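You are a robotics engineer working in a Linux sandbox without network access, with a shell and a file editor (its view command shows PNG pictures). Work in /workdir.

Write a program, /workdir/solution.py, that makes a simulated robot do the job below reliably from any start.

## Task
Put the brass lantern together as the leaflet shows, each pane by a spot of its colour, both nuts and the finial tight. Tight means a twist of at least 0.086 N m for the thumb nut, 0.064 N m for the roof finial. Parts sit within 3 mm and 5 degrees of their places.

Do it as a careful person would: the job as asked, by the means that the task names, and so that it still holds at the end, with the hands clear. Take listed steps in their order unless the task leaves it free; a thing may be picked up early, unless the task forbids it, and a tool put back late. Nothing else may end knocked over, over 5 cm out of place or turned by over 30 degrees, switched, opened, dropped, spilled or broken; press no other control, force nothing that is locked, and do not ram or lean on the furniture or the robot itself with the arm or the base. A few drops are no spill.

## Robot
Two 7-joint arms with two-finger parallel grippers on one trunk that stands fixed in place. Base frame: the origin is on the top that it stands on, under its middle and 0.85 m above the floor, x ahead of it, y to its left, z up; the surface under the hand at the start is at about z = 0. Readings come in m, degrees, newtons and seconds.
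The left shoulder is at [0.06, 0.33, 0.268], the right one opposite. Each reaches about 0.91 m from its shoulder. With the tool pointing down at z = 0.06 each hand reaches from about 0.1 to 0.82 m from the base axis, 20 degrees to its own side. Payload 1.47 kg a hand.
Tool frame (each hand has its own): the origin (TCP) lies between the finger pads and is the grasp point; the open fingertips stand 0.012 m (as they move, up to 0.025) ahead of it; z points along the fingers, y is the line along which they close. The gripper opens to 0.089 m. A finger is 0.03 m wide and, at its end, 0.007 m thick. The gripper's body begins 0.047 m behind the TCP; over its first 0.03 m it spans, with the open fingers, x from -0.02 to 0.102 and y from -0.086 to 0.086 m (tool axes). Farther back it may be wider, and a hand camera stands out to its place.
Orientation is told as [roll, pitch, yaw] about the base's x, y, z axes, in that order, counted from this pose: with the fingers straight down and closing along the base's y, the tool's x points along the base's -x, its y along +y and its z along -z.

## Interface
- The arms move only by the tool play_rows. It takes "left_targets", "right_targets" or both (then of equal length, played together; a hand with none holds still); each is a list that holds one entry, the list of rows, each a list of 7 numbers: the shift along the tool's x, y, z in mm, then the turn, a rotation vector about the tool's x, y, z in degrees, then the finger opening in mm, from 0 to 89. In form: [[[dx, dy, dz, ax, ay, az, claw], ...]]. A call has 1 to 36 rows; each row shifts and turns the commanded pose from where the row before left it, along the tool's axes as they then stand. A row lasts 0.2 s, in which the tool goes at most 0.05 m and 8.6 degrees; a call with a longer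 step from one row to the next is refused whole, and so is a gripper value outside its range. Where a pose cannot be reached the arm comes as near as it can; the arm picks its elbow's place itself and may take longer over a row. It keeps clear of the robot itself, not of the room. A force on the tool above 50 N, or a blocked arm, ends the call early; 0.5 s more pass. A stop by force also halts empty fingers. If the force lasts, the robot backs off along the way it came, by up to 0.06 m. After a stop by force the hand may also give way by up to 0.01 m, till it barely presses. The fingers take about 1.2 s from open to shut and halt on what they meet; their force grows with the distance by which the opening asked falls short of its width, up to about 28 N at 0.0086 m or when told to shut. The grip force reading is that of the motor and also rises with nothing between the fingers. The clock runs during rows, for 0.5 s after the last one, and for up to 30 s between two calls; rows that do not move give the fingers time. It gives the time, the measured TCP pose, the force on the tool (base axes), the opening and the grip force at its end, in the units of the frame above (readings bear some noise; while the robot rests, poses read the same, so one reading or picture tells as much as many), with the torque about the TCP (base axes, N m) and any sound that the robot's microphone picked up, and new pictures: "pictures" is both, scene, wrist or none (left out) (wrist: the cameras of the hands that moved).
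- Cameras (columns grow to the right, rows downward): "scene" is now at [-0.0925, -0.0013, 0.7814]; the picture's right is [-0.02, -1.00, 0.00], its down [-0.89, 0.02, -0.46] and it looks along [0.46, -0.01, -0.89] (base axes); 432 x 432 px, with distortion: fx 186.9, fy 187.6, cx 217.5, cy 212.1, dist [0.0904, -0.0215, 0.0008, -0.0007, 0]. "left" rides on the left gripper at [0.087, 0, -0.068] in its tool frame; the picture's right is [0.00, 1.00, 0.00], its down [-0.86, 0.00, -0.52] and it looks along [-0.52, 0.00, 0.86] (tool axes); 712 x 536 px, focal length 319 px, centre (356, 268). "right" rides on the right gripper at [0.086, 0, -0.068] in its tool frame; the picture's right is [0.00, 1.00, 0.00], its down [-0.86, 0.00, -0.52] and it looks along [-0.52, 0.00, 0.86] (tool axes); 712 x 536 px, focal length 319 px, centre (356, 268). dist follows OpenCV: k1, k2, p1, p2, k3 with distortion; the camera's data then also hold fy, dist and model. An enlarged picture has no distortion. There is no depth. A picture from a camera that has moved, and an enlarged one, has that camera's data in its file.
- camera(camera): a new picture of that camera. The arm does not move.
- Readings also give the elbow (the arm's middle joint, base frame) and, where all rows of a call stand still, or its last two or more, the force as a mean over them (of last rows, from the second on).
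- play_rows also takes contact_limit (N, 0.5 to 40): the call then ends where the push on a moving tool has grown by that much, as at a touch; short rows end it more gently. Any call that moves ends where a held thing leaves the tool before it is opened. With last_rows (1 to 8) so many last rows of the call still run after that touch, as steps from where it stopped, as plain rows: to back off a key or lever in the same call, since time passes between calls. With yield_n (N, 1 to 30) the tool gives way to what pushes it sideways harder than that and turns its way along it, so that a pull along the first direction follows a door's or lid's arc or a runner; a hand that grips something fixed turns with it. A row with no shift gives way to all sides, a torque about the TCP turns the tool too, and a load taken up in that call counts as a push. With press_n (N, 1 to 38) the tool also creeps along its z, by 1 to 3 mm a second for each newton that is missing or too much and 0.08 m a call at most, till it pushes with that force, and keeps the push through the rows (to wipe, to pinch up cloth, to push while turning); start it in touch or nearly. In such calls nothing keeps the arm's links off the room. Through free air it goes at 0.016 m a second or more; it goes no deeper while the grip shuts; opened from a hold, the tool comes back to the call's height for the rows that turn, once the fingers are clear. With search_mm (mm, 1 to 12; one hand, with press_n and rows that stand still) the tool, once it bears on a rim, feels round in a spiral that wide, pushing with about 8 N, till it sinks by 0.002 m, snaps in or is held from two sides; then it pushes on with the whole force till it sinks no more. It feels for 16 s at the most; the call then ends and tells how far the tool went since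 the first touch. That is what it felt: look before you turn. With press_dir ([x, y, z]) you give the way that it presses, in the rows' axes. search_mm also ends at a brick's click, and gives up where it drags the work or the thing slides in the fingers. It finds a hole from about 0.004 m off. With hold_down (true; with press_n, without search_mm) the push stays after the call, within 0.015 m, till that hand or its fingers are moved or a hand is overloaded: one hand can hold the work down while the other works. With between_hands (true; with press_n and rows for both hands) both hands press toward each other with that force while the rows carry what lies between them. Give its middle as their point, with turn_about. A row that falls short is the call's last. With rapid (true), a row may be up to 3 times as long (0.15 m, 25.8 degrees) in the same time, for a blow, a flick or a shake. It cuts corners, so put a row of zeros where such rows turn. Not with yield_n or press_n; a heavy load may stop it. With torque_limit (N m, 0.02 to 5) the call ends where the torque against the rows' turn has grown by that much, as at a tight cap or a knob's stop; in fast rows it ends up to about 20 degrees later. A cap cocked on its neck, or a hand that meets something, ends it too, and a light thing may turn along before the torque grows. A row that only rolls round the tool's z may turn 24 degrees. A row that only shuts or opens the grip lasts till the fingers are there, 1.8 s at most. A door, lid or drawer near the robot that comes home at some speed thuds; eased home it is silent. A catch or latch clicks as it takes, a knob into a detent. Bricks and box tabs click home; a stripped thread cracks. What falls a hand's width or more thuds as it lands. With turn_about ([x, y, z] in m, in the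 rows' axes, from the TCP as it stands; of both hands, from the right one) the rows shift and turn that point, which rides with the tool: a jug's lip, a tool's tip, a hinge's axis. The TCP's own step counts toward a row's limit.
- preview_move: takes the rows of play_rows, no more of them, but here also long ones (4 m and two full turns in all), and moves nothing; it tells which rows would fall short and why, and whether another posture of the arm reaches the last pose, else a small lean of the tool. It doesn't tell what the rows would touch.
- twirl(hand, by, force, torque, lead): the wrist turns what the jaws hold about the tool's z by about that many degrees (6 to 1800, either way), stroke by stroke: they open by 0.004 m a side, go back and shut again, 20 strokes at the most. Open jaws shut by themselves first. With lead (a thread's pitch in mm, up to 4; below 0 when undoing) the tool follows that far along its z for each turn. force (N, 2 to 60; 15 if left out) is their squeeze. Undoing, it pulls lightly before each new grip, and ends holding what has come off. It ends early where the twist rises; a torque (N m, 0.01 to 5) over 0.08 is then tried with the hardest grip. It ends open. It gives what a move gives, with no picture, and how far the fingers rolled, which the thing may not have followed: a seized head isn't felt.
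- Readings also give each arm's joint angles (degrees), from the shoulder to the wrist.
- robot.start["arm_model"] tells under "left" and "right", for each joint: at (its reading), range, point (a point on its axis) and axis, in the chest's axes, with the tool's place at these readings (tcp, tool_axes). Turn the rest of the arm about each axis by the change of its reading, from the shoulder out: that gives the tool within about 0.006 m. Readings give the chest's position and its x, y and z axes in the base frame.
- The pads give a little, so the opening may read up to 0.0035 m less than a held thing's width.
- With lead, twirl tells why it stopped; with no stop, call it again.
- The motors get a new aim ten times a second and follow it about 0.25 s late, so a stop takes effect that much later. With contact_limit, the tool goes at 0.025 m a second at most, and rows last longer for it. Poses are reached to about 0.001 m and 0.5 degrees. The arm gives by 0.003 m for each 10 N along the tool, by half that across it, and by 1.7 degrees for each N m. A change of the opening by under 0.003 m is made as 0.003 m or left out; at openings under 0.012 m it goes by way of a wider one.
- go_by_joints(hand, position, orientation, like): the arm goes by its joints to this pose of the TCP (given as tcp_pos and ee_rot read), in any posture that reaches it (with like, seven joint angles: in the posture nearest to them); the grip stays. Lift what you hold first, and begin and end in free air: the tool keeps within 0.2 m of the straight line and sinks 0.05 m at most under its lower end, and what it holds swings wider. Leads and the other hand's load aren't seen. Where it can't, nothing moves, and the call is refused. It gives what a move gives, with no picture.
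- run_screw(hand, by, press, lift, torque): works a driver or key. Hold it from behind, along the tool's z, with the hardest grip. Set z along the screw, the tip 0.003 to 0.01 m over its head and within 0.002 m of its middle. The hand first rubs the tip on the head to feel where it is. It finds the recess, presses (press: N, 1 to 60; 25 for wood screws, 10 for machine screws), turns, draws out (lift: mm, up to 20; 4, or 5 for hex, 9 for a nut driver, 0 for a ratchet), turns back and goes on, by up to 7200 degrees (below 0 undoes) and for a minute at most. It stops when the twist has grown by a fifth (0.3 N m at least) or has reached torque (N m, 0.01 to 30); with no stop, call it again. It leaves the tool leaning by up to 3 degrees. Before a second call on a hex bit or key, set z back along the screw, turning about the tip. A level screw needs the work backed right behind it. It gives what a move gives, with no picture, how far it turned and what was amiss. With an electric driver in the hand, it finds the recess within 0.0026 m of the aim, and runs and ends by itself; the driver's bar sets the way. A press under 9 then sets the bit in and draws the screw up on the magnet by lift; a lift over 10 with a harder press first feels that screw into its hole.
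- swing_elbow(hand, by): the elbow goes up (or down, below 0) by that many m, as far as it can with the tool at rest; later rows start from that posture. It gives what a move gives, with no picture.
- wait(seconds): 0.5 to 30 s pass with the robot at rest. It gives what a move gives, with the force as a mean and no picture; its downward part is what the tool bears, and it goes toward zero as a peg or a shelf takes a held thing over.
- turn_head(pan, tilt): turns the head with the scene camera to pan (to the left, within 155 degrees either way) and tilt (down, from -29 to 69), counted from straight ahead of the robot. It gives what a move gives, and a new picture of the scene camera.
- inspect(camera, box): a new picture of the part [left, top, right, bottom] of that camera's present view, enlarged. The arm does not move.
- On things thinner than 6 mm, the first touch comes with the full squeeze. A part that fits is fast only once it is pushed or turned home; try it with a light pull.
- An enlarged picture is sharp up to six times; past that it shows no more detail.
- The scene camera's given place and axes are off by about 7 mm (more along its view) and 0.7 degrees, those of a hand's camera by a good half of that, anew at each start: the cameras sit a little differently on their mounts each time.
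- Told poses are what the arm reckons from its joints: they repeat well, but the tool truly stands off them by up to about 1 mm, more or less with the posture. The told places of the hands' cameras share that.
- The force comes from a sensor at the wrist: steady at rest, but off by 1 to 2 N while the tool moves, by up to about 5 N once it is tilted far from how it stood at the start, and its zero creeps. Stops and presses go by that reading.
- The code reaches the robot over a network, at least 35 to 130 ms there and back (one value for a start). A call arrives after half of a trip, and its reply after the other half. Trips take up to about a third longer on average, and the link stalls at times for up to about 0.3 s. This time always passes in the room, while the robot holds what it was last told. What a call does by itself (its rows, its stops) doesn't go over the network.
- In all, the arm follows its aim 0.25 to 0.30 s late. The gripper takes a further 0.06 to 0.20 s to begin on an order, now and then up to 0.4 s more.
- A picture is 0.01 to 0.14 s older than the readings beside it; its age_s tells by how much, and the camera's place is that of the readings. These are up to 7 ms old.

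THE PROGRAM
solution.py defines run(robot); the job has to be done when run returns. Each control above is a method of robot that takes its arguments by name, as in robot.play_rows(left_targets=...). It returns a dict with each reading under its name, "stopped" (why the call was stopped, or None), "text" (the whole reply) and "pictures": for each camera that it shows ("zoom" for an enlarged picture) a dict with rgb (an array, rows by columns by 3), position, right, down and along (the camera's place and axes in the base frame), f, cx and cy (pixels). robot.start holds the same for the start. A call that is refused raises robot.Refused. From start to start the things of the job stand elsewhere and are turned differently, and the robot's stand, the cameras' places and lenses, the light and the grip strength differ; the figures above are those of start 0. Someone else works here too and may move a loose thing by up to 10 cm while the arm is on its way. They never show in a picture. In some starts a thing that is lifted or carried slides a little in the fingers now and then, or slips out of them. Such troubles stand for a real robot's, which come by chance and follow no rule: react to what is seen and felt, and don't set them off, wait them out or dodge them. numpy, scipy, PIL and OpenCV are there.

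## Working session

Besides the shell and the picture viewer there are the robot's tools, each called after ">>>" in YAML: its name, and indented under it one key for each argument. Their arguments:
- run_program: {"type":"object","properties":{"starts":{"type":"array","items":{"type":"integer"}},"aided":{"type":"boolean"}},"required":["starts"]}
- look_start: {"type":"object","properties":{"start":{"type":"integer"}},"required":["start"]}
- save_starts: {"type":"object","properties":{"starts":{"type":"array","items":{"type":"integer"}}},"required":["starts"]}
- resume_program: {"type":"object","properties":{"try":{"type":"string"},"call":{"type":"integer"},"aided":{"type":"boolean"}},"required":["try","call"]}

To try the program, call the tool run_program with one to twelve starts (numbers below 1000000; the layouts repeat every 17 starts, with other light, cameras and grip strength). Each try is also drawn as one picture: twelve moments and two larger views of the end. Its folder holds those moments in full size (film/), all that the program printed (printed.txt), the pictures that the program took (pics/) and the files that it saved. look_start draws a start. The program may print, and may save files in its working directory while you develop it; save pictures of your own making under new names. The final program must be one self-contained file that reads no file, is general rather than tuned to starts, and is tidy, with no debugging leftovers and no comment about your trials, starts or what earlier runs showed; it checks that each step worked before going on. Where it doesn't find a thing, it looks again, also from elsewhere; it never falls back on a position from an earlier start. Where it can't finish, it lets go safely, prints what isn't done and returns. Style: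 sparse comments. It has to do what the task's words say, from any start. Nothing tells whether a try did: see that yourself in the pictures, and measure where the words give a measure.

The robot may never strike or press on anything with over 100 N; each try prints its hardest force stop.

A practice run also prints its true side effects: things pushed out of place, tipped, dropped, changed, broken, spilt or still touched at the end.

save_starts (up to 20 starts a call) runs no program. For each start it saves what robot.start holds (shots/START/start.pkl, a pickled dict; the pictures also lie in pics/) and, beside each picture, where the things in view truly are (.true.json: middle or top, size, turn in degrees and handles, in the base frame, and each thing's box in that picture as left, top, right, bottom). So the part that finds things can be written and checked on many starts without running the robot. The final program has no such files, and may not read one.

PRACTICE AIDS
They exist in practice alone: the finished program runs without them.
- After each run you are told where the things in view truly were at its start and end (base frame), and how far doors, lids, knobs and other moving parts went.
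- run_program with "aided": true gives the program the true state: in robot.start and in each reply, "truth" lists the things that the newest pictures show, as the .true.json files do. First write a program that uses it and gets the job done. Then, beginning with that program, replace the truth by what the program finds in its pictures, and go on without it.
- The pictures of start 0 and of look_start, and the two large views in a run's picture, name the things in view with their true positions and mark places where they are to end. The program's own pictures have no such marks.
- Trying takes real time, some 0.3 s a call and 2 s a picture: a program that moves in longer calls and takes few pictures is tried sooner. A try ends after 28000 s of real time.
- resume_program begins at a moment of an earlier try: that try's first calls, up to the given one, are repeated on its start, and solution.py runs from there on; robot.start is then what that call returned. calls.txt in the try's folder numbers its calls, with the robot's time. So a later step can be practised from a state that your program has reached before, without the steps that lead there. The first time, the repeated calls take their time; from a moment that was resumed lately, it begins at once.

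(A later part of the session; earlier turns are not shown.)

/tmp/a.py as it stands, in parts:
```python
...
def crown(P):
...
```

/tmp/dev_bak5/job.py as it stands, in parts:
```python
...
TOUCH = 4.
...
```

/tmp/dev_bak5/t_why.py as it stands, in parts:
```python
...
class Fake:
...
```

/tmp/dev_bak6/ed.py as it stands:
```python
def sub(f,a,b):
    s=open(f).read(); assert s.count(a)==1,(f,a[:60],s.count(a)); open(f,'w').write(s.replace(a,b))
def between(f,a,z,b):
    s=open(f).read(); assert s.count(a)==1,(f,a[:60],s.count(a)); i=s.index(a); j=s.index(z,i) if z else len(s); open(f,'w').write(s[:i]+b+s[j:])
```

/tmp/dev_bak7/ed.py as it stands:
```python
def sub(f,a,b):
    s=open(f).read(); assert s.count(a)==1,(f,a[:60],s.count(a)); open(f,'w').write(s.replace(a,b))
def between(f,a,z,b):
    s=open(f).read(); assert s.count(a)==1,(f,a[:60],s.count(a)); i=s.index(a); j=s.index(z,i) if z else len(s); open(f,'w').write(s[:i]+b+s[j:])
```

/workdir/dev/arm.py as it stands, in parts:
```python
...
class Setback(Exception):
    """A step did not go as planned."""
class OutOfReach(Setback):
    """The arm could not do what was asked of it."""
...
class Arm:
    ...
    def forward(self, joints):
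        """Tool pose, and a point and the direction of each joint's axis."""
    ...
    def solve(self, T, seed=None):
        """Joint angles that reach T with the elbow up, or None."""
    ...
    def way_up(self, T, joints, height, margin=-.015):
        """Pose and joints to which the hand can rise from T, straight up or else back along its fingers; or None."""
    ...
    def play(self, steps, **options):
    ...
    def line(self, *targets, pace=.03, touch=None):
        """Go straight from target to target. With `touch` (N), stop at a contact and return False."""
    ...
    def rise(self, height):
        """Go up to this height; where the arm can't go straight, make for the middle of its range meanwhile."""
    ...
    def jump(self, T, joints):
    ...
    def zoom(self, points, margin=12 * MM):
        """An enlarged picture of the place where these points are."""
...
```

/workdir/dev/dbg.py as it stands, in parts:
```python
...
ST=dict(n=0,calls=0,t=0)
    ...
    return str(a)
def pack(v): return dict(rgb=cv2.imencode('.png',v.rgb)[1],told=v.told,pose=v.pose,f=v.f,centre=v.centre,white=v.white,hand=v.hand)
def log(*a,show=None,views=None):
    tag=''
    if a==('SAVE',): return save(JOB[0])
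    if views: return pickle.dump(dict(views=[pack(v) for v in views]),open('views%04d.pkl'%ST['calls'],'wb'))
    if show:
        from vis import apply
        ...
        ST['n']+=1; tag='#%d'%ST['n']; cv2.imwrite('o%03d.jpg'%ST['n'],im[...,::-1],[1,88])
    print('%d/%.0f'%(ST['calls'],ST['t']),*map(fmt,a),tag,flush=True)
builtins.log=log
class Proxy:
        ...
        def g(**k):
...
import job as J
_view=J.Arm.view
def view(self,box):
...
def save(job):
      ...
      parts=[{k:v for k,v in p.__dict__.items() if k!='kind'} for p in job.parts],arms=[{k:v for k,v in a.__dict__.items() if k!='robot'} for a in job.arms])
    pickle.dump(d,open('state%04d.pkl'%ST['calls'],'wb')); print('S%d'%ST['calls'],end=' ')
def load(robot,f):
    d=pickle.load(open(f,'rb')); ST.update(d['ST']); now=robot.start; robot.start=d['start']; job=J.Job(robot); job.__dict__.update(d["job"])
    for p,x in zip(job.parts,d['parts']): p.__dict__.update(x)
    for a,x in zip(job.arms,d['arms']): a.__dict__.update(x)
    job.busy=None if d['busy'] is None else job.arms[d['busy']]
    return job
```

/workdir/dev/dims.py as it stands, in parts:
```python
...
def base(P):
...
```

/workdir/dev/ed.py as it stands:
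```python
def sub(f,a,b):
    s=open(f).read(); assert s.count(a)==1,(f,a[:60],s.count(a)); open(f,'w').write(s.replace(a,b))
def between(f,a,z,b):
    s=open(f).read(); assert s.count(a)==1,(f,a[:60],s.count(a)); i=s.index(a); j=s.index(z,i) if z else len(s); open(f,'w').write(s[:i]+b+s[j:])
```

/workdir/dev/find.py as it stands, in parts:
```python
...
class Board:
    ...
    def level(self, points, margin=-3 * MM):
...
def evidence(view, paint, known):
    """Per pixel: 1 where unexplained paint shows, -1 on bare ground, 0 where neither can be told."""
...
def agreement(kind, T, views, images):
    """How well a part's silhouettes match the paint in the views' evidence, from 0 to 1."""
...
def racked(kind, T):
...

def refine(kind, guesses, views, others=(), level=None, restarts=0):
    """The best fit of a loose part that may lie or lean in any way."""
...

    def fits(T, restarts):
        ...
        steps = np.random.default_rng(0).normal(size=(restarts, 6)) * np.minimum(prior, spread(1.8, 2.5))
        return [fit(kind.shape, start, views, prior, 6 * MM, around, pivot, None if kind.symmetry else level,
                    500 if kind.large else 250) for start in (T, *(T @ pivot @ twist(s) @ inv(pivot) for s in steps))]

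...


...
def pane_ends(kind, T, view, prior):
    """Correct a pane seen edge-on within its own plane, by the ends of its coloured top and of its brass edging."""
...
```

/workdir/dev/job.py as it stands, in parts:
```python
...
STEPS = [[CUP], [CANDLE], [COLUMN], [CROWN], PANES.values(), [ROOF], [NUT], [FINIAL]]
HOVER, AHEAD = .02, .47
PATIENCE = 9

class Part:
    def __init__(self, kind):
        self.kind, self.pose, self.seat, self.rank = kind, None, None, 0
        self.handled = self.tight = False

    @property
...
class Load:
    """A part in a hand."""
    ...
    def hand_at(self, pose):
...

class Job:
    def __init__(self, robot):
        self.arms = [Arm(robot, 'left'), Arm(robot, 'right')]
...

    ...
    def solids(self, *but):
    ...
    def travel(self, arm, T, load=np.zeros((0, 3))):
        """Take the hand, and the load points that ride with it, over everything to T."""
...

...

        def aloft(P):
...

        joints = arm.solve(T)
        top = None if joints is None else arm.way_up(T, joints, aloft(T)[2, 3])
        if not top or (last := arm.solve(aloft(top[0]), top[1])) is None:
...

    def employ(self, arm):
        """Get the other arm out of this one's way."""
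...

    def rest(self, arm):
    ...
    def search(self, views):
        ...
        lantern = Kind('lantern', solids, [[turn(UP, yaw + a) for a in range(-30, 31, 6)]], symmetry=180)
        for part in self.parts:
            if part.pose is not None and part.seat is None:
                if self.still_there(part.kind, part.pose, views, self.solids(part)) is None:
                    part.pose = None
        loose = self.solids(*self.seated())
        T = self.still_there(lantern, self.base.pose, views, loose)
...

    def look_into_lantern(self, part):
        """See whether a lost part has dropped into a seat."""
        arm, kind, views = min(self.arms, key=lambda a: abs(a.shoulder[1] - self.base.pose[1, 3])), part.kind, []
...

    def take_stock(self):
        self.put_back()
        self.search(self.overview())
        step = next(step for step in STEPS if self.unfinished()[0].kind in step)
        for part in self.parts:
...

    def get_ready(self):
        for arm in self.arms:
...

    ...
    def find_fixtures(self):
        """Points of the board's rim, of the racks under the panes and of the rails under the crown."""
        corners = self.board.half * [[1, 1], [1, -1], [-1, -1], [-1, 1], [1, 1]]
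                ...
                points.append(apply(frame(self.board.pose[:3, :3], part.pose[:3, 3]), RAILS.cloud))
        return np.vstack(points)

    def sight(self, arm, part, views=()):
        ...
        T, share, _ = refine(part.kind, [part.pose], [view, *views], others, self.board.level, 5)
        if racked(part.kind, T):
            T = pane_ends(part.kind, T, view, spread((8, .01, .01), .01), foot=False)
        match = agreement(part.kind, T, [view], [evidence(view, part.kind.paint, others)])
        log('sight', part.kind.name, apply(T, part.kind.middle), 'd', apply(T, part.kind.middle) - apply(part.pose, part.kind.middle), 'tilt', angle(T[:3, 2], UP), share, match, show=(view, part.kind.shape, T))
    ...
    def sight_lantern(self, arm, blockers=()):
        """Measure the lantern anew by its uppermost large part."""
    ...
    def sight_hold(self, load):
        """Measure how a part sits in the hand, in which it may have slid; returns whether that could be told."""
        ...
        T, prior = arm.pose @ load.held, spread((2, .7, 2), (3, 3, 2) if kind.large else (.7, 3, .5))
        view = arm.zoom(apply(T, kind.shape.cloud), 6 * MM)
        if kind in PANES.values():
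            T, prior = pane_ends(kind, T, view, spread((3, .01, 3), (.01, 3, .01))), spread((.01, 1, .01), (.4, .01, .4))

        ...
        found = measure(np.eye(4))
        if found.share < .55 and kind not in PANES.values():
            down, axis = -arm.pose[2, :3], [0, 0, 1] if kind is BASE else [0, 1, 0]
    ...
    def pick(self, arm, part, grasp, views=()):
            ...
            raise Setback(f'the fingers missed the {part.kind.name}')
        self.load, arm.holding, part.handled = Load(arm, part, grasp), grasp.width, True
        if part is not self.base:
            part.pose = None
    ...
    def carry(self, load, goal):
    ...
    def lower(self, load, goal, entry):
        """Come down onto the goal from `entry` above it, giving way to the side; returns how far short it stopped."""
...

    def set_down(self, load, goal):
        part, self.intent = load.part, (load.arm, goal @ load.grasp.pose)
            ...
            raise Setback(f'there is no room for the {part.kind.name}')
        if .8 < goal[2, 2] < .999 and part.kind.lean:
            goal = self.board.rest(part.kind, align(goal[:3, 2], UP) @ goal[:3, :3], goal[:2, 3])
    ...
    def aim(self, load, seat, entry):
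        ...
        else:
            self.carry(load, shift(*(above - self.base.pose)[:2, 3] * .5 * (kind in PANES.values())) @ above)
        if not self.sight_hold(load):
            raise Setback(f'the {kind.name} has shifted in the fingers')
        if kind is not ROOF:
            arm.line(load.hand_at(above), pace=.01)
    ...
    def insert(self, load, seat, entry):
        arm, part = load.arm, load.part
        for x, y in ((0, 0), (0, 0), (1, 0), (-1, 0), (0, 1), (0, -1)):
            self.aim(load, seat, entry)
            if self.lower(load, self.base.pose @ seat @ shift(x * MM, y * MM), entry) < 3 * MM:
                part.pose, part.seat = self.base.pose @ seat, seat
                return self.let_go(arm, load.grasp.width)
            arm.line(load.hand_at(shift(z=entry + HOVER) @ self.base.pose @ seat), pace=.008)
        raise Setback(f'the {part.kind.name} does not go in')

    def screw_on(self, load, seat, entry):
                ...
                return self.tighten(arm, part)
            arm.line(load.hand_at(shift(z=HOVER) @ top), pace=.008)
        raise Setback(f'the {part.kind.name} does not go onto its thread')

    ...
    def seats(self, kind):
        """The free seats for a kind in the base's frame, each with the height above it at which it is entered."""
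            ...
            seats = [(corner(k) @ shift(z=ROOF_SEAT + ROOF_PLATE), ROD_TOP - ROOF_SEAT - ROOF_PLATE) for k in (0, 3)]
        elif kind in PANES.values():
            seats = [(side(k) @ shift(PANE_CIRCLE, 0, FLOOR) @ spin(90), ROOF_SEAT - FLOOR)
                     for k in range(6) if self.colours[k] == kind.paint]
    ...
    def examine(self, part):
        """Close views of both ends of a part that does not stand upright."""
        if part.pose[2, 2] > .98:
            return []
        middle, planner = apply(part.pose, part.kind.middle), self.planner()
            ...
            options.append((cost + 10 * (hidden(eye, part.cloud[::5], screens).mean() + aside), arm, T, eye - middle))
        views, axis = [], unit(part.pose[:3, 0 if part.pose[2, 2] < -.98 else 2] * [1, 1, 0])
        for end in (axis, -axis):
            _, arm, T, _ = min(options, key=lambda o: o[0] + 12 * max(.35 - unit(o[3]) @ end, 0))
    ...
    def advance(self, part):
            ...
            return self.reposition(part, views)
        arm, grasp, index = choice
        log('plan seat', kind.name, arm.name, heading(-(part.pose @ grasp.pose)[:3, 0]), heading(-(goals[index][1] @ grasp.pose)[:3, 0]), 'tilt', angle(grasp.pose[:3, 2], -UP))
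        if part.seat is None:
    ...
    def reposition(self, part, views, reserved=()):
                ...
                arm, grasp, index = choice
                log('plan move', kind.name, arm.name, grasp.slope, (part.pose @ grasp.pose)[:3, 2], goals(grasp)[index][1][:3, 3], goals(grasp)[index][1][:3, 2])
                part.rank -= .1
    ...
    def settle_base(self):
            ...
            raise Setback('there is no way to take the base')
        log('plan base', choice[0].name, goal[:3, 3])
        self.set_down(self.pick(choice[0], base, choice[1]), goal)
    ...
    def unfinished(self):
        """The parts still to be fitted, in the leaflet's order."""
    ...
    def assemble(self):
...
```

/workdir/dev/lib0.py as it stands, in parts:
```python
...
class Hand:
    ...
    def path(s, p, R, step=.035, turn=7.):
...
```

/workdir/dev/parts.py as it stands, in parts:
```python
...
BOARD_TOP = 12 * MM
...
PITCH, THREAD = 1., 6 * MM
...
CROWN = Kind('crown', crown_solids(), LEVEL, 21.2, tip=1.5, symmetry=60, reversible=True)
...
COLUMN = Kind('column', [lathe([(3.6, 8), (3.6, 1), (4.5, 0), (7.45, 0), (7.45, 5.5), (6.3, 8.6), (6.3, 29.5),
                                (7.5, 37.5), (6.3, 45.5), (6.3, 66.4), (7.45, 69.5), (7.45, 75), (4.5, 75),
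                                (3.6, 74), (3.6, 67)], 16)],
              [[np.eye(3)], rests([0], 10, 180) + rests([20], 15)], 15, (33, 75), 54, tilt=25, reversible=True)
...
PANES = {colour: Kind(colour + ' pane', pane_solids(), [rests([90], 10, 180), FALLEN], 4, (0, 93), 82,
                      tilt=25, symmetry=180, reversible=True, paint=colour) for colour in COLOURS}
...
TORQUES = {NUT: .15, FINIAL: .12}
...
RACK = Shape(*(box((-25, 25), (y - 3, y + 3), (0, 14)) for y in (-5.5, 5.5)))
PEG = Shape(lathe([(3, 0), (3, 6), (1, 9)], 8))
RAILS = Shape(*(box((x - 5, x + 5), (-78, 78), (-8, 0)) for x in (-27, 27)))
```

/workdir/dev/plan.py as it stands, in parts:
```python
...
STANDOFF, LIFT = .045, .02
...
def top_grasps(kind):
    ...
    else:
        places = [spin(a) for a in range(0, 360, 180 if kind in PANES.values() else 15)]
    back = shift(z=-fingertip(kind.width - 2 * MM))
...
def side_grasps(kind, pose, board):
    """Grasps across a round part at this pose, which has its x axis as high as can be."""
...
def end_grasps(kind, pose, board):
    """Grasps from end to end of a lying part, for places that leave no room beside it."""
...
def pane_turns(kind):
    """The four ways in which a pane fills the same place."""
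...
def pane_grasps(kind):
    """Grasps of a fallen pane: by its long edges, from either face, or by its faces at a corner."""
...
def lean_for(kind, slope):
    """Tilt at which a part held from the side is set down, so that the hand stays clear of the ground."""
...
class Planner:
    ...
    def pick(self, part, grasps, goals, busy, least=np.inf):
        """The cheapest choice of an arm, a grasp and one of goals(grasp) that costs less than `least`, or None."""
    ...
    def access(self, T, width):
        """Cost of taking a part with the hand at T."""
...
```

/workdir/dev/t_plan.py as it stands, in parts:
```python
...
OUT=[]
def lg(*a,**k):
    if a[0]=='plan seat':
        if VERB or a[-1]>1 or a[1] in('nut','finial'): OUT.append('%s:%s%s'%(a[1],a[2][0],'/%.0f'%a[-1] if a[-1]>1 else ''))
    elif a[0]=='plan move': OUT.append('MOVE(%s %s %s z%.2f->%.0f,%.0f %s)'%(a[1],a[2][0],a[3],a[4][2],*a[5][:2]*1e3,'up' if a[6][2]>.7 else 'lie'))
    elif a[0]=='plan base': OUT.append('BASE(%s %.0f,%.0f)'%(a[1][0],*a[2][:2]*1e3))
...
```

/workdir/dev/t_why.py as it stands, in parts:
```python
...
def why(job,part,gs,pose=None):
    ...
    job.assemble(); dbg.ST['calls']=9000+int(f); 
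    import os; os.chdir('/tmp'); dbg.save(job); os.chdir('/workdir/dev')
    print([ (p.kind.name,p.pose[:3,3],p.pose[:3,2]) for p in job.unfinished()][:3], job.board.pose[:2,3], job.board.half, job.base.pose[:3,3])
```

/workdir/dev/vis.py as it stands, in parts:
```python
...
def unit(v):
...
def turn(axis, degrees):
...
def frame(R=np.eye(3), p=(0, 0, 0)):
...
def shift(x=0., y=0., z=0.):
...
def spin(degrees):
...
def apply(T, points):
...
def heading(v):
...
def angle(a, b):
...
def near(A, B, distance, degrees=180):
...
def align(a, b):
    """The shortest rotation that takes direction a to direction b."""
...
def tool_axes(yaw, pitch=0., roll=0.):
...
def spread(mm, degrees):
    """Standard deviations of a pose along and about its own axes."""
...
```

```bash
cd /workdir/dev; cat > /tmp/e2.py <<'EOF'
import sys; sys.path.insert(0,'/workdir/dev')
from ed import *
J='job.py'
sub(J,'PATIENCE = 9','PATIENCE, MOST_STEPS = 9, 130')
sub(J,'''        self.kind, self.pose, self.seat, self.rank = kind, None, None, 0
        self.handled = self.tight = False
''','''        self.kind, self.rank, self.moves, self.tight = kind, 0, 0, False
        self.pose = self.seat = self.aimed = self.rack = None
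''')
sub(J,'''class Job:
''','''def probes(first, second):
    """Offsets (mm) at which to try a place: twice at its middle, then to both sides along two steps."""
    return [shift(*np.multiply(step, sign * MM))
            for step, signs in ((first, (0, 0, 1, -1)), (second, (1, -1))) for sign in signs]


class Job:
''')
between(J,'''        joints = arm.solve(T)
''','''    def employ(''','''        def over(joints):
            return aloft(arm.forward(joints)[0])

        joints = arm.solve(T)
        tops = [] if joints is None else [arm.way_up(T, joints, aloft(T)[2, 3] - less) for less in (0, .015)]
        if not any(tops):
            raise OutOfReach('the place is out of reach')
        top, joints = next(filter(None, tops))
        higher = arm.solve(aloft(top), joints)
        last = joints if higher is None else higher
        arm.rise(aloft(arm.aim)[2, 3])
        with contextlib.suppress(OutOfReach):
            arm.line(aloft(arm.aim))
        for joints in np.linspace(arm.joints, last, int(np.abs(last - arm.joints)[:6].max() / .6) + 2)[1:]:
            try:
                arm.jump(over(joints), joints)
            except OutOfReach:
                with contextlib.suppress(OutOfReach):
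                    arm.line(*map(over, np.linspace(arm.joints, joints, 13)[1:]))
        if not near(arm.pose, over(last), .08, 15):
            raise OutOfReach('the arm finds no way there')
        if not arm.line(top, T, pace=.005, touch=TOUCH):
            raise Setback('something is in the way')

''')
between(J,'''        """See whether a lost part has dropped into a seat."""''','''    def take_stock(''','''        """See whether a lost part has stayed in the seat that it was last brought to."""
        arm, kind, views = min(self.arms, key=lambda a: abs(a.shoulder[1] - self.base.pose[1, 3])), part.kind, []
        for yaw in (90, 210):
            R = tool_axes(yaw * arm.side)
            self.travel(arm, frame(R, np.r_[self.base.pose[:2, 3], .26] - .03 * R[:, 0]))
            views.append(self.sight_lantern(arm))
        proud, others = THREAD * (kind in TORQUES), self.solids()
        T, share, _ = fit(kind.shape, self.base.pose @ part.aimed @ shift(z=proud), views,
                          spread((1, 1, .7 + proud / MM), 1), 3 * MM, others)
        painted = not kind.flat or agreement(kind, T, views, [evidence(view, kind.paint, []) for view in views]) > .3
        log('into', kind.name, share, painted, show=(views[0], kind.shape, T))
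        if share > .5 and painted:
            part.pose, part.seat = T, part.aimed

''')
between(J,'''        step = next(step for step in STEPS''','''    def get_ready(''','''        for part in self.parts:
            if part.pose is None and part.aimed is not None:
                self.look_into_lantern(part)

''')
sub(J,'''of the racks under the panes and of the rails under the crown."""''','''and of the racks, pegs and rails that the parts stand on."""''')
between(J,'''        for part in self.parts:
            if part.pose is not None and part.kind in PANES.values():''','''        return np.vstack(points)''','''        for part in (part for part in self.parts if part.pose is not None):
            if racked(part.kind, part.pose):
                part.rack = part.pose
                points.append(apply(part.pose, RACK.cloud))
            if part.kind is COLUMN:
                points.append(apply(part.pose, PEG.cloud))
            if part.kind is CROWN:
                points.append(apply(frame(self.board.pose[:3, :3], part.pose[:3, 3]), RAILS.cloud))
''')
sub(J,'''        if racked(part.kind, T):
            T = pane_ends(part.kind, T, view, spread((8, .01, .01), .01), foot=False)
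''','')
sub(J,'''        view = arm.zoom(apply(T, kind.shape.cloud), 6 * MM)
        if kind in PANES.values():
''','''        edge_on = kind.flat and load.grasp.width == kind.width
        view = arm.zoom(apply(T, kind.shape.cloud), (14 if kind.flat else 6) * MM)
        if edge_on:
''')
sub(J,'if found.share < .55 and kind not in PANES.values():','if found.share < .55 and not edge_on:')
sub(J,'''        self.load, arm.holding, part.handled = Load(arm, part, grasp), grasp.width, True
''','''        self.load, arm.holding, part.aimed = Load(arm, part, grasp), grasp.width, None
        if racked(part.kind, part.pose):
            part.rack = part.pose
''')
between(J,'    def set_down(self, load, goal):','        if .8 < goal[2, 2]','''    def back_up(self, load, goal, entry):
        arm = load.arm
        arm.line(shift(z=(load.hand_at(goal) - arm.aim)[2, 3] + entry + HOVER) @ arm.aim, pace=.008)

    def set_down(self, load, goal):
        part, self.intent = load.part, (load.arm, goal @ load.grasp.pose)
        self.carry(load, shift(z=LIFT if part is self.base else .035) @ goal)
        slot = racked(part.kind, goal)
        for offset in probes((0, 2.5), (0, 5)) if slot else probes((2, 0), (0, 2)):
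            entry = .016 if not self.sight_hold(load) or slot else 6 * MM
            if self.lower(load, goal @ offset, entry) < (6 * MM if slot else entry):
                break
            self.back_up(load, goal, entry)
        else:
            raise Setback(f'there is no room for the {part.kind.name}')
        goal = goal @ offset
''')
sub(J,'(kind in PANES.values())) @ above)','kind.flat) @ above)')
sub(J,'''        if not self.sight_hold(load):
            raise Setback(f'the {kind.name} has shifted in the fingers')
''','''        load.part.aimed = seat
        if not self.sight_hold(load):
            raise Setback(f'the {kind.name} has shifted in the fingers')
''')
sub(J,'''        for x, y in ((0, 0), (0, 0), (1, 0), (-1, 0), (0, 1), (0, -1)):
''','''        for offset in probes((2.5, 0), (5, 0)) if part.kind.flat else probes((1.2, 0), (0, 1.2)):
''')
sub(J,'self.base.pose @ seat @ shift(x * MM, y * MM), entry)','self.base.pose @ seat @ offset, entry)')
sub(J,'''            arm.line(load.hand_at(shift(z=entry + HOVER) @ self.base.pose @ seat), pace=.008)
''','''            self.back_up(load, self.base.pose @ seat, entry)
''')
sub(J,'''            arm.line(load.hand_at(shift(z=HOVER) @ top), pace=.008)
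''','''            self.back_up(load, top, 0)
''')
sub(J,'        elif kind in PANES.values():\n','        elif kind.flat:\n')
sub(J,'''        """Close views of both ends of a part that does not stand upright."""
        if part.pose[2, 2] > .98:
''','''        """Close views of both ends of a part that does not stand upright, or of both faces of a pane that does."""
        if part.pose[2, 2] > .98 and not part.kind.flat:
''')
sub(J,'''        views, axis = [], unit(part.pose[:3, 0 if part.pose[2, 2] < -.98 else 2] * [1, 1, 0])
''','''        across = 1 if part.kind.flat and abs(part.pose[2, 1]) < .7 else 0 if part.pose[2, 2] < -.98 else 2
        views, axis = [], unit(part.pose[:3, across] * [1, 1, 0])
''')
between(J,'''        arm, grasp, index = choice
        log('plan seat\'''','''        if part.seat is None:
            (self.screw_on''','''        _, arm, grasp, index, _ = choice
        log('plan seat', kind.name, arm.name, heading(-(part.pose @ grasp.pose)[:3, 0]), heading(-(choice.goal @ grasp.pose)[:3, 0]), 'cost', choice.cost, 'tilt', angle(grasp.pose[:3, 2], -UP))
''')
between(J,'    def reposition(self','        neighbours = [','''    def round_ways(self, part, planner, reserved):
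        """(cost, grasps, goals) for standing a round part in a free place, and for laying it where that can be done."""
        kind = part.kind
        spots = [(cost + min(planner.access(frame(tool_axes(a), point + .03 * UP), kind.width) for a in range(0, 360, 90)),
                  point) for cost, point in planner.spots(part.pose[:3, 3], reserved)]

        def standing(grasp):
            R = np.eye(3) if grasp.slope is None else turn(grasp.pose[:3, 1], -lean_for(kind, grasp.slope))
            return [(cost, shift(*(point - [0, 0, (kind.shape.points @ R[2]).min()])) @ spin(a) @ frame(R))
                    for cost, point in spots for a in range(0, 360, 20)]

        @functools.cache
        def lying():
            hand = shift(.03, 0, kind.height) @ frame(turn([0, 1, 0], -125))
            return [(cost + planner.access(T @ hand, kind.width), T) for cost, point in spots for a in range(0, 360, 30)
                    for T in [self.board.rest(kind, turn(UP, a) @ turn([0, 1, 0], -90), point[:2])]]

        if part.pose[2, 2] > .98:
            yield 0, top_grasps(kind), standing
        grasps = side_grasps(kind, part.pose, self.board)
        yield 3 * (part.pose[2, 2] > .98), [g for g in grasps if g.slope is not None], standing
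        if part.pose[2, 2] < .98:
            yield (4 + 6 * part.moves, grasps + end_grasps(kind, part.pose, self.board),
                   lambda grasp: [(cost, T @ spin(-grasp.roll)) for cost, T in lying()])

    def pane_ways(self, part, planner):
        """(cost, grasps, goals) for standing a fallen pane in a free rack, and for laying it where that can be done."""
        kind, others = part.kind, cKDTree(np.vstack([apply(T, shape.cloud) for shape, T in self.solids(part)]))
        racks = [frame(align(p.rack[:3, 2], UP) @ p.rack[:3, :3], np.r_[p.rack[:2, 3], BOARD_TOP])
                 for p in self.parts if p.rack is not None]
        free = [T for T in racks if others.query(apply(T, kind.shape.cloud))[0].min() > .012]
        yield 0, pane_grasps(kind), lambda _: [(0, T @ S) for T in free for S in pane_turns(kind)]
        flat = [(cost, self.board.rest(kind, turn(UP, a) @ turn([1, 0, 0], 90), point[:2]))
                for cost, point in planner.spots(part.pose[:3, 3], (), .058, 6) for a in range(0, 180, 30)]
        goals = [(cost + 3 * np.linalg.norm(T[:2, 3] - self.board.pose[:2, 3]), T @ S)
                 for cost, T in flat for S in pane_turns(kind)]
        yield 8 + 6 * part.moves, pane_grasps(kind), lambda _: goals

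    def reposition(self, part, views, reserved=()):
        """Bring a loose part into a better position away from the reserved points, or else move a neighbour."""
        kind, planner, least, choice = part.kind, self.planner(part), np.inf, None
        ways = self.pane_ways(part, planner) if kind.flat else self.round_ways(part, planner, reserved)
        for extra, grasps, goals in ways if part.seat is None and not kind.large else ():
            if least > extra + 3 and (better := planner.pick(part, grasps, goals, self.busy, least - extra)):
                least, choice = better.cost + extra, better
        if choice:
            log('plan move', kind.name, choice.arm.name, choice.grasp.slope, (part.pose @ choice.grasp.pose)[:3, 2], choice.goal[:3, 3], choice.goal[:3, 2], least)
            part.moves += 1
            return self.set_down(self.pick(choice.arm, part, choice.grasp, views), choice.goal)
''')
sub(J,'''        log('plan base', choice[0].name, goal[:3, 3])
        self.set_down(self.pick(choice[0], base, choice[1]), goal)
        self.sight_lantern(choice[0])
''','''        log('plan base', choice.arm.name, goal[:3, 3])
        self.set_down(self.pick(choice.arm, base, choice.grasp), goal)
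        self.sight_lantern(choice.arm)
''')
sub(J,'return part.seat is None, part.rank, -remote','return part.seat is None, part.rank, -part.moves, -remote')
sub(J,'''        while self.unfinished() and setbacks < PATIENCE:
            try:
''','''        for _ in range(MOST_STEPS):
            if not self.unfinished() or setbacks > PATIENCE:
                return
            try:
''')
sub('find.py','''        steps = np.random.default_rng(0)''','''        points = apply(T, kind.shape.points)
        grounded = not kind.symmetry or kind.flat and not racked(kind, T) and (points[:, 2] - level(points)).min() < 4 * MM
        steps = np.random.default_rng(0)''')
sub('find.py','None if kind.symmetry else level,','level if grounded else None,')
sub('find.py','def refine(kind, guesses, views, others=(), level=None, restarts=0):','def refine(kind, guesses, views, others, level, restarts=0):')
sub('plan.py','180 if kind in PANES.values() else 15','180 if kind.flat else 15')
sub('t_plan.py',"if VERB or a[-1]>1 or a[1] in('nut','finial'): OUT.append('%s:%s%s'%(a[1],a[2][0],'/%.0f'%a[-1] if a[-1]>1 else ''))","if VERB or a[-1]>1 or a[-3]>9: OUT.append('%s:%s%s$%.0f'%(a[1],a[2][0],'/%.0f'%a[-1] if a[-1]>1 else '',a[-3]))")
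sub('t_plan.py',"%s)'%(a[1],a[2][0],a[3],a[4][2],*a[5][:2]*1e3,'up' if a[6][2]>.7 else 'lie'))","%s $%.0f)'%(a[1],a[2][0],a[3],a[4][2],*a[5][:2]*1e3,'up' if abs(a[6][2])>.7 else 'lie',a[7]))")
EOF
python /tmp/e2.py && (python t_plan.py 0 1 2 3 4 5 6 7 8 > /tmp/pa.txt 2>&1 & python t_plan.py 9 10 11 12 13 14 15 16 > /tmp/pb.txt 2>&1; wait; cat /tmp/pa.txt /tmp/pb.txt)
```

```text
Still running in the background as job /tmp/bash_jobs.1000/8db21b4bb409 (pid 6116).
```

```bash
cd /workdir/dev; cat > /tmp/e3.py <<'EOF'
import sys; sys.path.insert(0,'/workdir/dev')
from ed import *
sub('dbg.py',"    print('%d/%.0f'%(ST['calls'],ST['t']),*map(fmt,a),tag,flush=True)","    note('%d/%.0f'%(ST['calls'],ST['t']),*map(fmt,a),tag)")
sub('dbg.py',"def pack(v)","def note(*a):\n    with open('log.txt','a') as f: print(*a,file=f)\ndef pack(v)")
sub('dbg.py',"print('S%d'%ST['calls'],end=' ')","note('S%d'%ST['calls'])")
sub('dbg.py',"_view=J.Arm.view","J.print=lambda s:(print(ST['calls'],s[:110]),note(ST['calls'],s))\n_view=J.Arm.view")
sub('dbg.py',"    for p,x in zip(job.parts,d['parts']): p.__dict__.update(x)\n","""    for p,x in zip(job.parts,d['parts']):
        p.__dict__.update(x)
        if 'rack' not in x and p.pose is not None and p.seat is None and J.racked(p.kind,p.pose): p.rack=p.pose
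""")
open('dbg.py','a').write('''
CHAOS={}
_pick=J.Job.pick
def pick(self,arm,part,grasp,views=()):
    load=_pick(self,arm,part,grasp,views); todo=CHAOS.get(part.kind.name.split()[-1])
    if todo and (h:=todo.pop(0)):
        h,dx,dy=(*np.atleast_1d(h),0,0)[:3]
        arm.line(J.shift(z=h-J.LIFT)@arm.aim); arm.line(J.shift(dx,dy,0)@arm.aim); log('CHAOS drop',part.kind.name,h)
        arm.claw=grasp.width+.012; arm.play([np.zeros(6)]*4); arm.claw=0; arm.play([np.zeros(6)]*2)
    return load
J.Job.pick=pick
def start_no(): return int(os.getcwd().split('start')[-1])
''')
EOF
python /tmp/e3.py; cat > sb.sh <<'EOF'
#!/bin/bash
# sb.sh RUN [context] [width] [lines]: setbacks with context
for d in /workdir/runs/$1_start*; do echo "== $(basename $d) $(tail -1 $d/log.txt | cut -c1-100)"; grep -v '^S[0-9]*$' $d/log.txt | grep -B${2:-2} -h "setback\|Traceback\|Error" | grep -v '^--' | cut -c1-${3:-190} | head -${4:-24}; done
EOF
cat /tmp/pa.txt /tmp/pb.txt
```

```text
0 72s column:l/16$4 column:l/25$4 column:l/16$4 column:l/25$5 column:l/25$6 column:l/25$6 green pane:l/10$5 red pane:l/25$7 MOVE(nut r None z-1.00->209,143 lie $25) MOVE(nut r 15 z-0.97->220,179 up $8) MOVE(nut r None z-0.96->209,143 lie $9) MOVE(nut r 15 z-0.97->220,179 up $8) MOVE(finial r 30 z-0.81->353,-300 up $16) 
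1 150s BASE(r 283,-91) candle:l/10$7 column:r/10$3 column:r/10$3 column:r/16$5 green pane:l/10$6 green pane:l/25$11 blue pane:l/16$8 MOVE(red pane r None z-0.69->196,269 lie $17) MOVE(red pane l None z-0.87->179,252 lie $19) MOVE(red pane l None z-0.87->179,252 lie $24) MOVE(red pane l None z-0.87->179,252 lie $30) MOVE(red pane l None z-0.87->179,252 lie $36) MOVE(red pane l None z-0.87->179,252 lie $42) MOVE(red pane l None z-0.87->179,252 lie $48) MOVE(red pane l None z-0.87->179,252 lie $54) MOVE(red pane l None z-0.87->179,252 lie $60) MOVE(red pane l None z-0.87->179,252 lie $66) MOVE(red pane l None z-0.87->179,252 lie $72) MOVE(red pane l None z-0.87->179,252 lie $78) MOVE(red pane l None z-0.87->179,252 lie $84) MOVE(red pane l None z-0.87->179,252 lie $90) MOVE(red pane l None z-0.87->179,252 lie $96) MOVE(red pane l None z-0.87->179,252 lie $102) MOVE(red pane l None z-0.87->179,252 lie $108) MOVE(red pane l None z-0.87->179,252 lie $114) MOVE(red pane l None z-0.87->179,252 lie $120) MOVE(red pane l None z-0.87->179,252 lie $126) MOVE(red pane l None z-0.87->179,252 lie $132) MOVE(red pane l None z-0.87->179,252 lie $138) MOVE(red pane l None z-0.87->179,252 lie $144) MOVE(red pane l None z-0.87->179,252 lie $150) MOVE(red pane l None z-0.87->179,252 lie $156) MOVE(red pane l None z-0.87->179,252 lie $162) MOVE(red pane l None z-0.87->179,252 lie $168) MOVE(red pane l None z-0.87->179,252 lie $174) MOVE(red pane l None z-0.87->179,252 lie $180) MOVE(red pane l None z-0.87->179,252 lie $186) MOVE(red pane l None z-0.87->179,252 lie $192) MOVE(red pane l None z-0.87->179,252 lie $198) MOVE(red pane l None z-0.87->179,252 lie $204) MOVE(red pane l None z-0.87->179,252 lie $210) MOVE(red pane l None z-0.87->179,252 lie $216) MOVE(red pane l None z-0.87->179,252 lie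 $222) MOVE(red pane l None z-0.87->179,252 lie $228) MOVE(red pane l None z-0.87->179,252 lie $234) MOVE(red pane l None z-0.87->179,252 lie $240) MOVE(red pane l None z-0.87->179,252 lie $246) MOVE(red pane l None z-0.87->179,252 lie $252) MOVE(red pane l None z-0.87->179,252 lie $258) MOVE(red pane l None z-0.87->179,252 lie $264) MOVE(red pane l None z-0.87->179,252 lie $270) MOVE(red pane l None z-0.87->179,252 lie $276) MOVE(red pane l None z-0.87->179,252 lie $282) MOVE(red pane l None z-0.87->179,252 lie $288) MOVE(red pane l None z-0.87->179,252 lie $294) MOVE(red pane l None z-0.87->179,252 lie $300) MOVE(red pane l None z-0.87->179,252 lie $306) MOVE(red pane l None z-0.87->179,252 lie $312) MOVE(red pane l None z-0.87->179,252 lie $318) MOVE(red pane l None z-0.87->179,252 lie $324) MOVE(red pane l None z-0.87->179,252 lie $330) MOVE(red pane l None z-0.87->179,252 lie $336) MOVE(red pane l None z-0.87->179,252 lie $342) MOVE(red pane l None z-0.87->179,252 lie $348) MOVE(red pane l None z-0.87->179,252 lie $354) MOVE(red pane l None z-0.87->179,252 lie $360) MOVE(red pane l None z-0.87->179,252 lie $366) MOVE(red pane l None z-0.87->179,252 lie $372) MOVE(red pane l None z-0.87->179,252 lie $378) MOVE(red pane l None z-0.87->179,252 lie $384) MOVE(red pane l None z-0.87->179,252 lie $390) MOVE(red pane l None z-0.87->179,252 lie $396) MOVE(red pane l None z-0.87->179,252 lie $402) MOVE(red pane l None z-0.87->179,252 lie $408) MOVE(red pane l None z-0.87->179,252 lie $414) MOVE(red pane l None z-0.87->179,252 lie $420) MOVE(red pane l None z-0.87->179,252 lie $426) MOVE(red pane l None z-0.87->179,252 lie $432) MOVE(red pane l None z-0.87->179,252 lie $438) MOVE(red pane l None z-0.87->179,252 lie $444) MOVE(red pane l None z-0.87->179,252 lie $450) MOVE(red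 pane l None z-0.87->179,252 lie $456) MOVE(red pane l None z-0.87->179,252 lie $462) MOVE(red pane l None z-0.87->179,252 lie $468) MOVE(red pane l None z-0.87->179,252 lie $474) MOVE(red pane l None z-0.87->179,252 lie $480) MOVE(red pane l None z-0.87->179,252 lie $486) MOVE(red pane l None z-0.87->179,252 lie $492) MOVE(red pane l None z-0.87->179,252 lie $498) MOVE(red pane l None z-0.87->179,252 lie $504) MOVE(red pane l None z-0.87->179,252 lie $510) MOVE(red pane l None z-0.87->179,252 lie $516) MOVE(red pane l None z-0.87->179,252 lie $522) MOVE(red pane l None z-0.87->179,252 lie $528) MOVE(red pane l None z-0.87->179,252 lie $534) MOVE(red pane l None z-0.87->179,252 lie $540) MOVE(red pane l None z-0.87->179,252 lie $546) MOVE(red pane l None z-0.87->179,252 lie $552) MOVE(red pane l None z-0.87->179,252 lie $558) MOVE(red pane l None z-0.87->179,252 lie $564) MOVE(red pane l None z-0.87->179,252 lie $570) MOVE(red pane l None z-0.87->179,252 lie $576) MOVE(red pane l None z-0.87->179,252 lie $582) MOVE(red pane l None z-0.87->179,252 lie $588) MOVE(red pane l None z-0.87->179,252 lie $594) MOVE(red pane l None z-0.87->179,252 lie $600) MOVE(red pane l None z-0.87->179,252 lie $606) MOVE(red pane l None z-0.87->179,252 lie $612) MOVE(red pane l None z-0.87->179,252 lie $618) MOVE(red pane l None z-0.87->179,252 lie $624) MOVE(red pane l None z-0.87->179,252 lie $630) MOVE(red pane l None z-0.87->179,252 lie $636) MOVE(red pane l None z-0.87->179,252 lie $642) MOVE(red pane l None z-0.87->179,252 lie $648) MOVE(red pane l None z-0.87->179,252 lie $654) MOVE(red pane l None z-0.87->179,252 lie $660) MOVE(red pane l None z-0.87->179,252 lie $666) MOVE(red pane l None z-0.87->179,252 lie $672) MOVE(red pane l None z-0.87->179,252 lie $678) MOVE(red pane l None z-0.87->179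,252 lie $684) MOVE(red pane l None z-0.87->179,252 lie $690) MOVE(red pane l None z-0.87->179,252 lie $696) ['red pane', 'roof', 'nut', 'nut']
2 81s candle:l/10$3 column:l/16$4 column:l/25$4 column:l/16$4 column:l/25$5 column:l/25$6 column:l/25$6 green pane:l/10$5 red pane:l/16$6 MOVE(nut l None z-0.82->234,157 lie $17) MOVE(nut r 15 z-0.97->223,191 up $7) MOVE(nut l 10 z-0.97->362,-169 up $12) MOVE(finial r None z-0.82->322,-267 lie $16) MOVE(finial r 30 z-0.87->332,-279 up $8) 
3 115s MOVE(cup r 55 z-0.99->203,179 up $12) MOVE(candle l None z-0.95->343,417 lie $15) MOVE(candle l 30 z-0.87->343,389 up $11) column:l/16$4 column:l/25$4 column:l/16$4 column:l/25$5 column:l/25$6 column:l/25$6 green pane:l/10$4 red pane:l/10$5 MOVE(nut l 10 z-0.97->353,-101 up $23) MOVE(nut r None z-0.95->323,-228 lie $15) MOVE(nut r 15 z-0.97->333,-231 up $8) MOVE(finial r 30 z-0.85->353,-201 up $8) 
4 113s MOVE(column r None z-0.96->222,120 up $7) MOVE(cup l None z-0.83->341,329 lie $28) MOVE(cup l 30 z-0.87->371,341 up $14) candle:r/10$3 column:r/10$3 column:r/16$5 column:l/16$5 column:l/25$6 column:l/25$6 blue pane:r/10$4 green pane:l/10$5 red pane:l/16$7 MOVE(nut r None z-0.98->210,144 lie $13) MOVE(nut r 15 z-0.97->221,180 up $7) MOVE(nut l 10 z-0.97->363,-179 up $11) MOVE(finial r 30 z-0.84->353,-289 up $15) 
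9 85s MOVE(nut l None z-1.00->345,352 lie $17) BASE(l 293,9) MOVE(cup r 20 z-0.94->363,-121 up $19) candle:r/10$3 column:r/10$3 column:r/16$5 column:l/16$5 column:l/25$5 column:l/25$6 column:l/25$6 blue pane:l/10$4 green pane:l/10$5 red pane:l/16$6 MOVE(nut l 15 z-0.97->335,339 up $9) MOVE(nut l 10 z-0.99->363,-141 up $8) MOVE(finial r 35 z-0.80->332,-291 up $9) 
10 91s MOVE(nut l None z-0.82->345,351 lie $15) BASE(l 293,10) candle:r/10$3 column:r/10$3 column:r/16$5 column:l/16$5 column:l/25$5 column:l/25$6 column:l/25$6 green pane:l/10$5 red pane:l/16$6 MOVE(nut l 15 z-0.97->365,-172 up $9) MOVE(nut r None z-0.97->213,142 lie $18) MOVE(nut r 15 z-0.97->225,178 up $7) MOVE(finial r 30 z-0.85->355,-302 up $13) 
11 87s MOVE(cup r None z-1.00->223,121 up $3) BASE(r 293,6) candle:l/10$3 column:l/16$4 column:l/25$4 column:l/16$4 column:l/25$5 column:l/25$6 column:l/25$6 green pane:l/10$5 red pane:l/16$6 MOVE(nut r None z-0.95->212,145 lie $20) MOVE(nut r 15 z-0.97->223,181 up $7) MOVE(nut r None z-1.00->212,145 lie $9) MOVE(nut r 15 z-0.97->223,181 up $7) MOVE(finial r None z-0.89->204,140 lie $16) MOVE(finial l 30 z-0.87->363,-169 up $7) 
12 102s MOVE(cup l None z-1.00->202,27 up $3) BASE(l 291,-91) column:r/10$3 column:r/10$3 column:r/16$5 green pane:l/10$6 green pane:r/10$8 blue pane:l/10$7 red pane:r/25$14 MOVE(nut r None z-0.96->215,36 lie $20) MOVE(nut r 15 z-0.97->262,227 up $5) MOVE(nut r None z-0.98->210,41 lie $8) MOVE(nut l 15 z-0.97->222,47 up $5) MOVE(finial r 35 z-0.80->210,58 lie $9) MOVE(finial r 30 z-0.87->252,227 up $6) 
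13 118s BASE(r 292,-89) cup:r$10 MOVE(candle l None z-0.98->178,16 lie $10) MOVE(candle l 35 z-0.82->203,0 up $8) column:r/10$3 column:r/10$3 column:r/16$5 green pane:r/16$6 green pane:r/10$8 blue pane:r/16$7 red pane:r/25$11 MOVE(nut r None z-1.00->216,49 lie $15) MOVE(nut r 15 z-0.97->223,210 up $6) MOVE(nut r None z-0.99->212,54 lie $10) MOVE(nut l 15 z-0.97->223,60 up $5) MOVE(finial r None z-0.86->333,-412 lie $11) MOVE(finial r 35 z-0.82->333,-400 up $8) 
14 91s column:r/10$3 column:r/10$3 column:r/16$5 green pane:r/10$6 green pane:r/10$8 blue pane:r/10$8 red pane:r/25$10 MOVE(nut r 10 z-0.99->218,38 lie $10) MOVE(nut l 15 z-0.97->225,49 up $5) MOVE(nut r None z-0.98->213,43 lie $9) MOVE(nut l 15 z-0.97->225,49 up $5) MOVE(finial r None z-0.85->324,-413 lie $13) MOVE(finial r 35 z-0.82->325,-401 up $8) 
```

```bash
cd /workdir/dev; tail -n +6 /tmp/pa.txt | cut -c1-700; tail -n +7 /tmp/pb.txt | cut -c1-700; cat > /tmp/e4.py <<'EOF'
import sys; sys.path.insert(0,'/workdir/dev')
from ed import *
J='job.py'
sub(J,'yield (4 + 6 * part.moves,','yield (9 + 6 * part.moves,')
sub(J,'''        yield 0, pane_grasps(kind), lambda _: [(0, T @ S) for T in free for S in pane_turns(kind)]
''','''        standing = [(3 * (np.linalg.norm(T[:2, 3] - self.board.pose[:2, 3]) / .1 + near(T, part.pose, .01)), T @ S)
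                    for T in free for S in pane_turns(kind)]
        yield 0, pane_grasps(kind) + top_grasps(kind), lambda _: standing
''')
sub(J,'''        yield 8 + 6 * part.moves, pane_grasps(kind), lambda _: goals
''','''        if not racked(kind, part.pose):
            yield 12 + 6 * part.moves, pane_grasps(kind), lambda _: goals
''')
sub(J,'ways if part.seat is None and not kind.large else ()','ways if part.seat is None and not kind.large and part.moves < 8 else ()')
EOF
python /tmp/e4.py; cat > /tmp/y.py <<'EOF'
import sys; sys.path.insert(0,'/workdir/dev')
from t_why import *
job=load(Fake(),'states/state0001.pkl'); job.parts=[p for p in job.parts if p.pose is not None]
rp=Job.reposition
def rep(self,part,*a):
    if part.kind.flat:
        print(part.pose[:3,3],self.base.pose[:3,3]); gs=[g for g in top_grasps(part.kind) if g.opening>.015]
        why(self,part,gs); 
        for T,_ in self.seats(part.kind): print('goal'); why(self,part,gs,self.base.pose@T)
        sys.exit()
    return rp(self,part,*a)
Job.reposition=rep; job.assemble()
EOF
python /tmp/y.py
```

```text
5 104s candle:l/10$7 column:l/16$4 column:l/25$4 column:l/16$4 column:l/25$5 column:l/25$6 column:l/25$6 green pane:l/10$5 red pane:l/16$6 MOVE(nut l None z-0.84->212,145 lie $18) MOVE(nut r 15 z-0.97->223,181 up $7) MOVE(nut r None z-0.98->212,175 lie $21) MOVE(nut r 15 z-0.97->223,201 up $8) MOVE(finial r None z-0.86->333,-257 lie $13) MOVE(finial r 30 z-0.87->333,-299 up $8) 
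6 86s MOVE(candle l None z-0.87->180,115 lie $15) MOVE(candle l 35 z-0.82->365,349 up $11) column:l/16$4 column:l/25$4 column:l/16$4 column:l/25$5 column:l/25$6 column:l/25$6 blue pane:r/10$4 green pane:l/10$5 red pane:l/16$7 MOVE(nut r None z-0.94->213,143 lie $24) MOVE(nut r 15 z-0.97->225,179 up $7) MOVE(nut l 15 z-0.97->365,-161 up $6) MOVE(finial r None z-0.89->205,138 lie $16) MOVE(finial l 30 z-0.87->365,-141 up $7) 
7 89s MOVE(cup r None z-1.00->198,135 up $3) BASE(r 289,15) candle:l/10$4 column:r/10$4 column:l/25$5 column:l/16$4 column:l/25$5 column:l/25$6 column:l/25$6 green pane:l/10$5 red pane:l/16$7 MOVE(nut r 15 z-0.98->350,-284 up $11) MOVE(nut l 10 z-0.97->359,-124 up $9) MOVE(finial r None z-0.86->330,-317 lie $13) MOVE(finial r 30 z-0.87->330,-294 up $8) 
8 63s BASE(l 293,5) column:l/16$4 column:l/25$4 column:l/16$4 column:l/25$5 column:l/25$6 column:l/25$6 green pane:l/10$5 red pane:l/16$6 MOVE(nut r None z-0.98->212,142 lie $12) MOVE(nut r 15 z-0.97->223,178 up $7) MOVE(nut l 10 z-0.97->363,-182 up $11) MOVE(finial r None z-0.84->333,-260 lie $14) MOVE(finial r 30 z-0.87->343,-272 up $8) 
15 84s MOVE(cup r None z-0.99->214,172 up $10) candle:l/16$5 column:l/16$4 column:l/25$4 column:l/16$4 column:l/25$5 column:l/25$6 column:l/25$6 green pane:l/10$4 red pane:l/10$5 MOVE(nut l 20 z-0.95->353,-208 up $9) MOVE(nut l None z-1.00->323,-251 lie $12) MOVE(nut l 15 z-0.97->363,-118 up $6) MOVE(finial l 30 z-0.83->363,-118 up $10) 
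16 65s BASE(r 291,-71) candle:l/10$5 column:r/10$4 column:r/10$4 column:l/25$6 green pane:r/16$5 blue pane:l/16$6 green pane:r/10$8 red pane:r/25$11 MOVE(nut r None z-1.00->209,62 lie $11) MOVE(nut l 15 z-0.97->221,68 up $5) MOVE(nut l None z-0.95->209,62 lie $10) MOVE(nut l 15 z-0.97->221,68 up $5) MOVE(finial r None z-0.87->334,-403 lie $15) MOVE(finial r 35 z-0.82->334,-381 up $8) Traceback (most recent call last):
  File "/tmp/y.py", line 12, in <module>
    Job.reposition=rep; job.assemble()
                        ~~~~~~~~~~~~^^
  File "/workdir/dev/job.py", line 653, in assemble
    self.advance(part)
    ~~~~~~~~~~~~^^^^^^
  File "/workdir/dev/job.py", line 523, in advance
    return self.reposition(part, views)
           ~~~~~~~~~~~~~~~^^^^^^^^^^^^^
  File "/tmp/y.py", line 7, in rep
    print(part.pose[:3,3],self.base.pose[:3,3]); gs=[g for g in top_grasps(part.kind) if g.opening>.015]
    ~~~~~^^^^^^^^^^^^^^^^^^^^^^^^^^^^^^^^^^^^^^
TypeError: <lambda>() takes 1 positional argument but 2 were given
```

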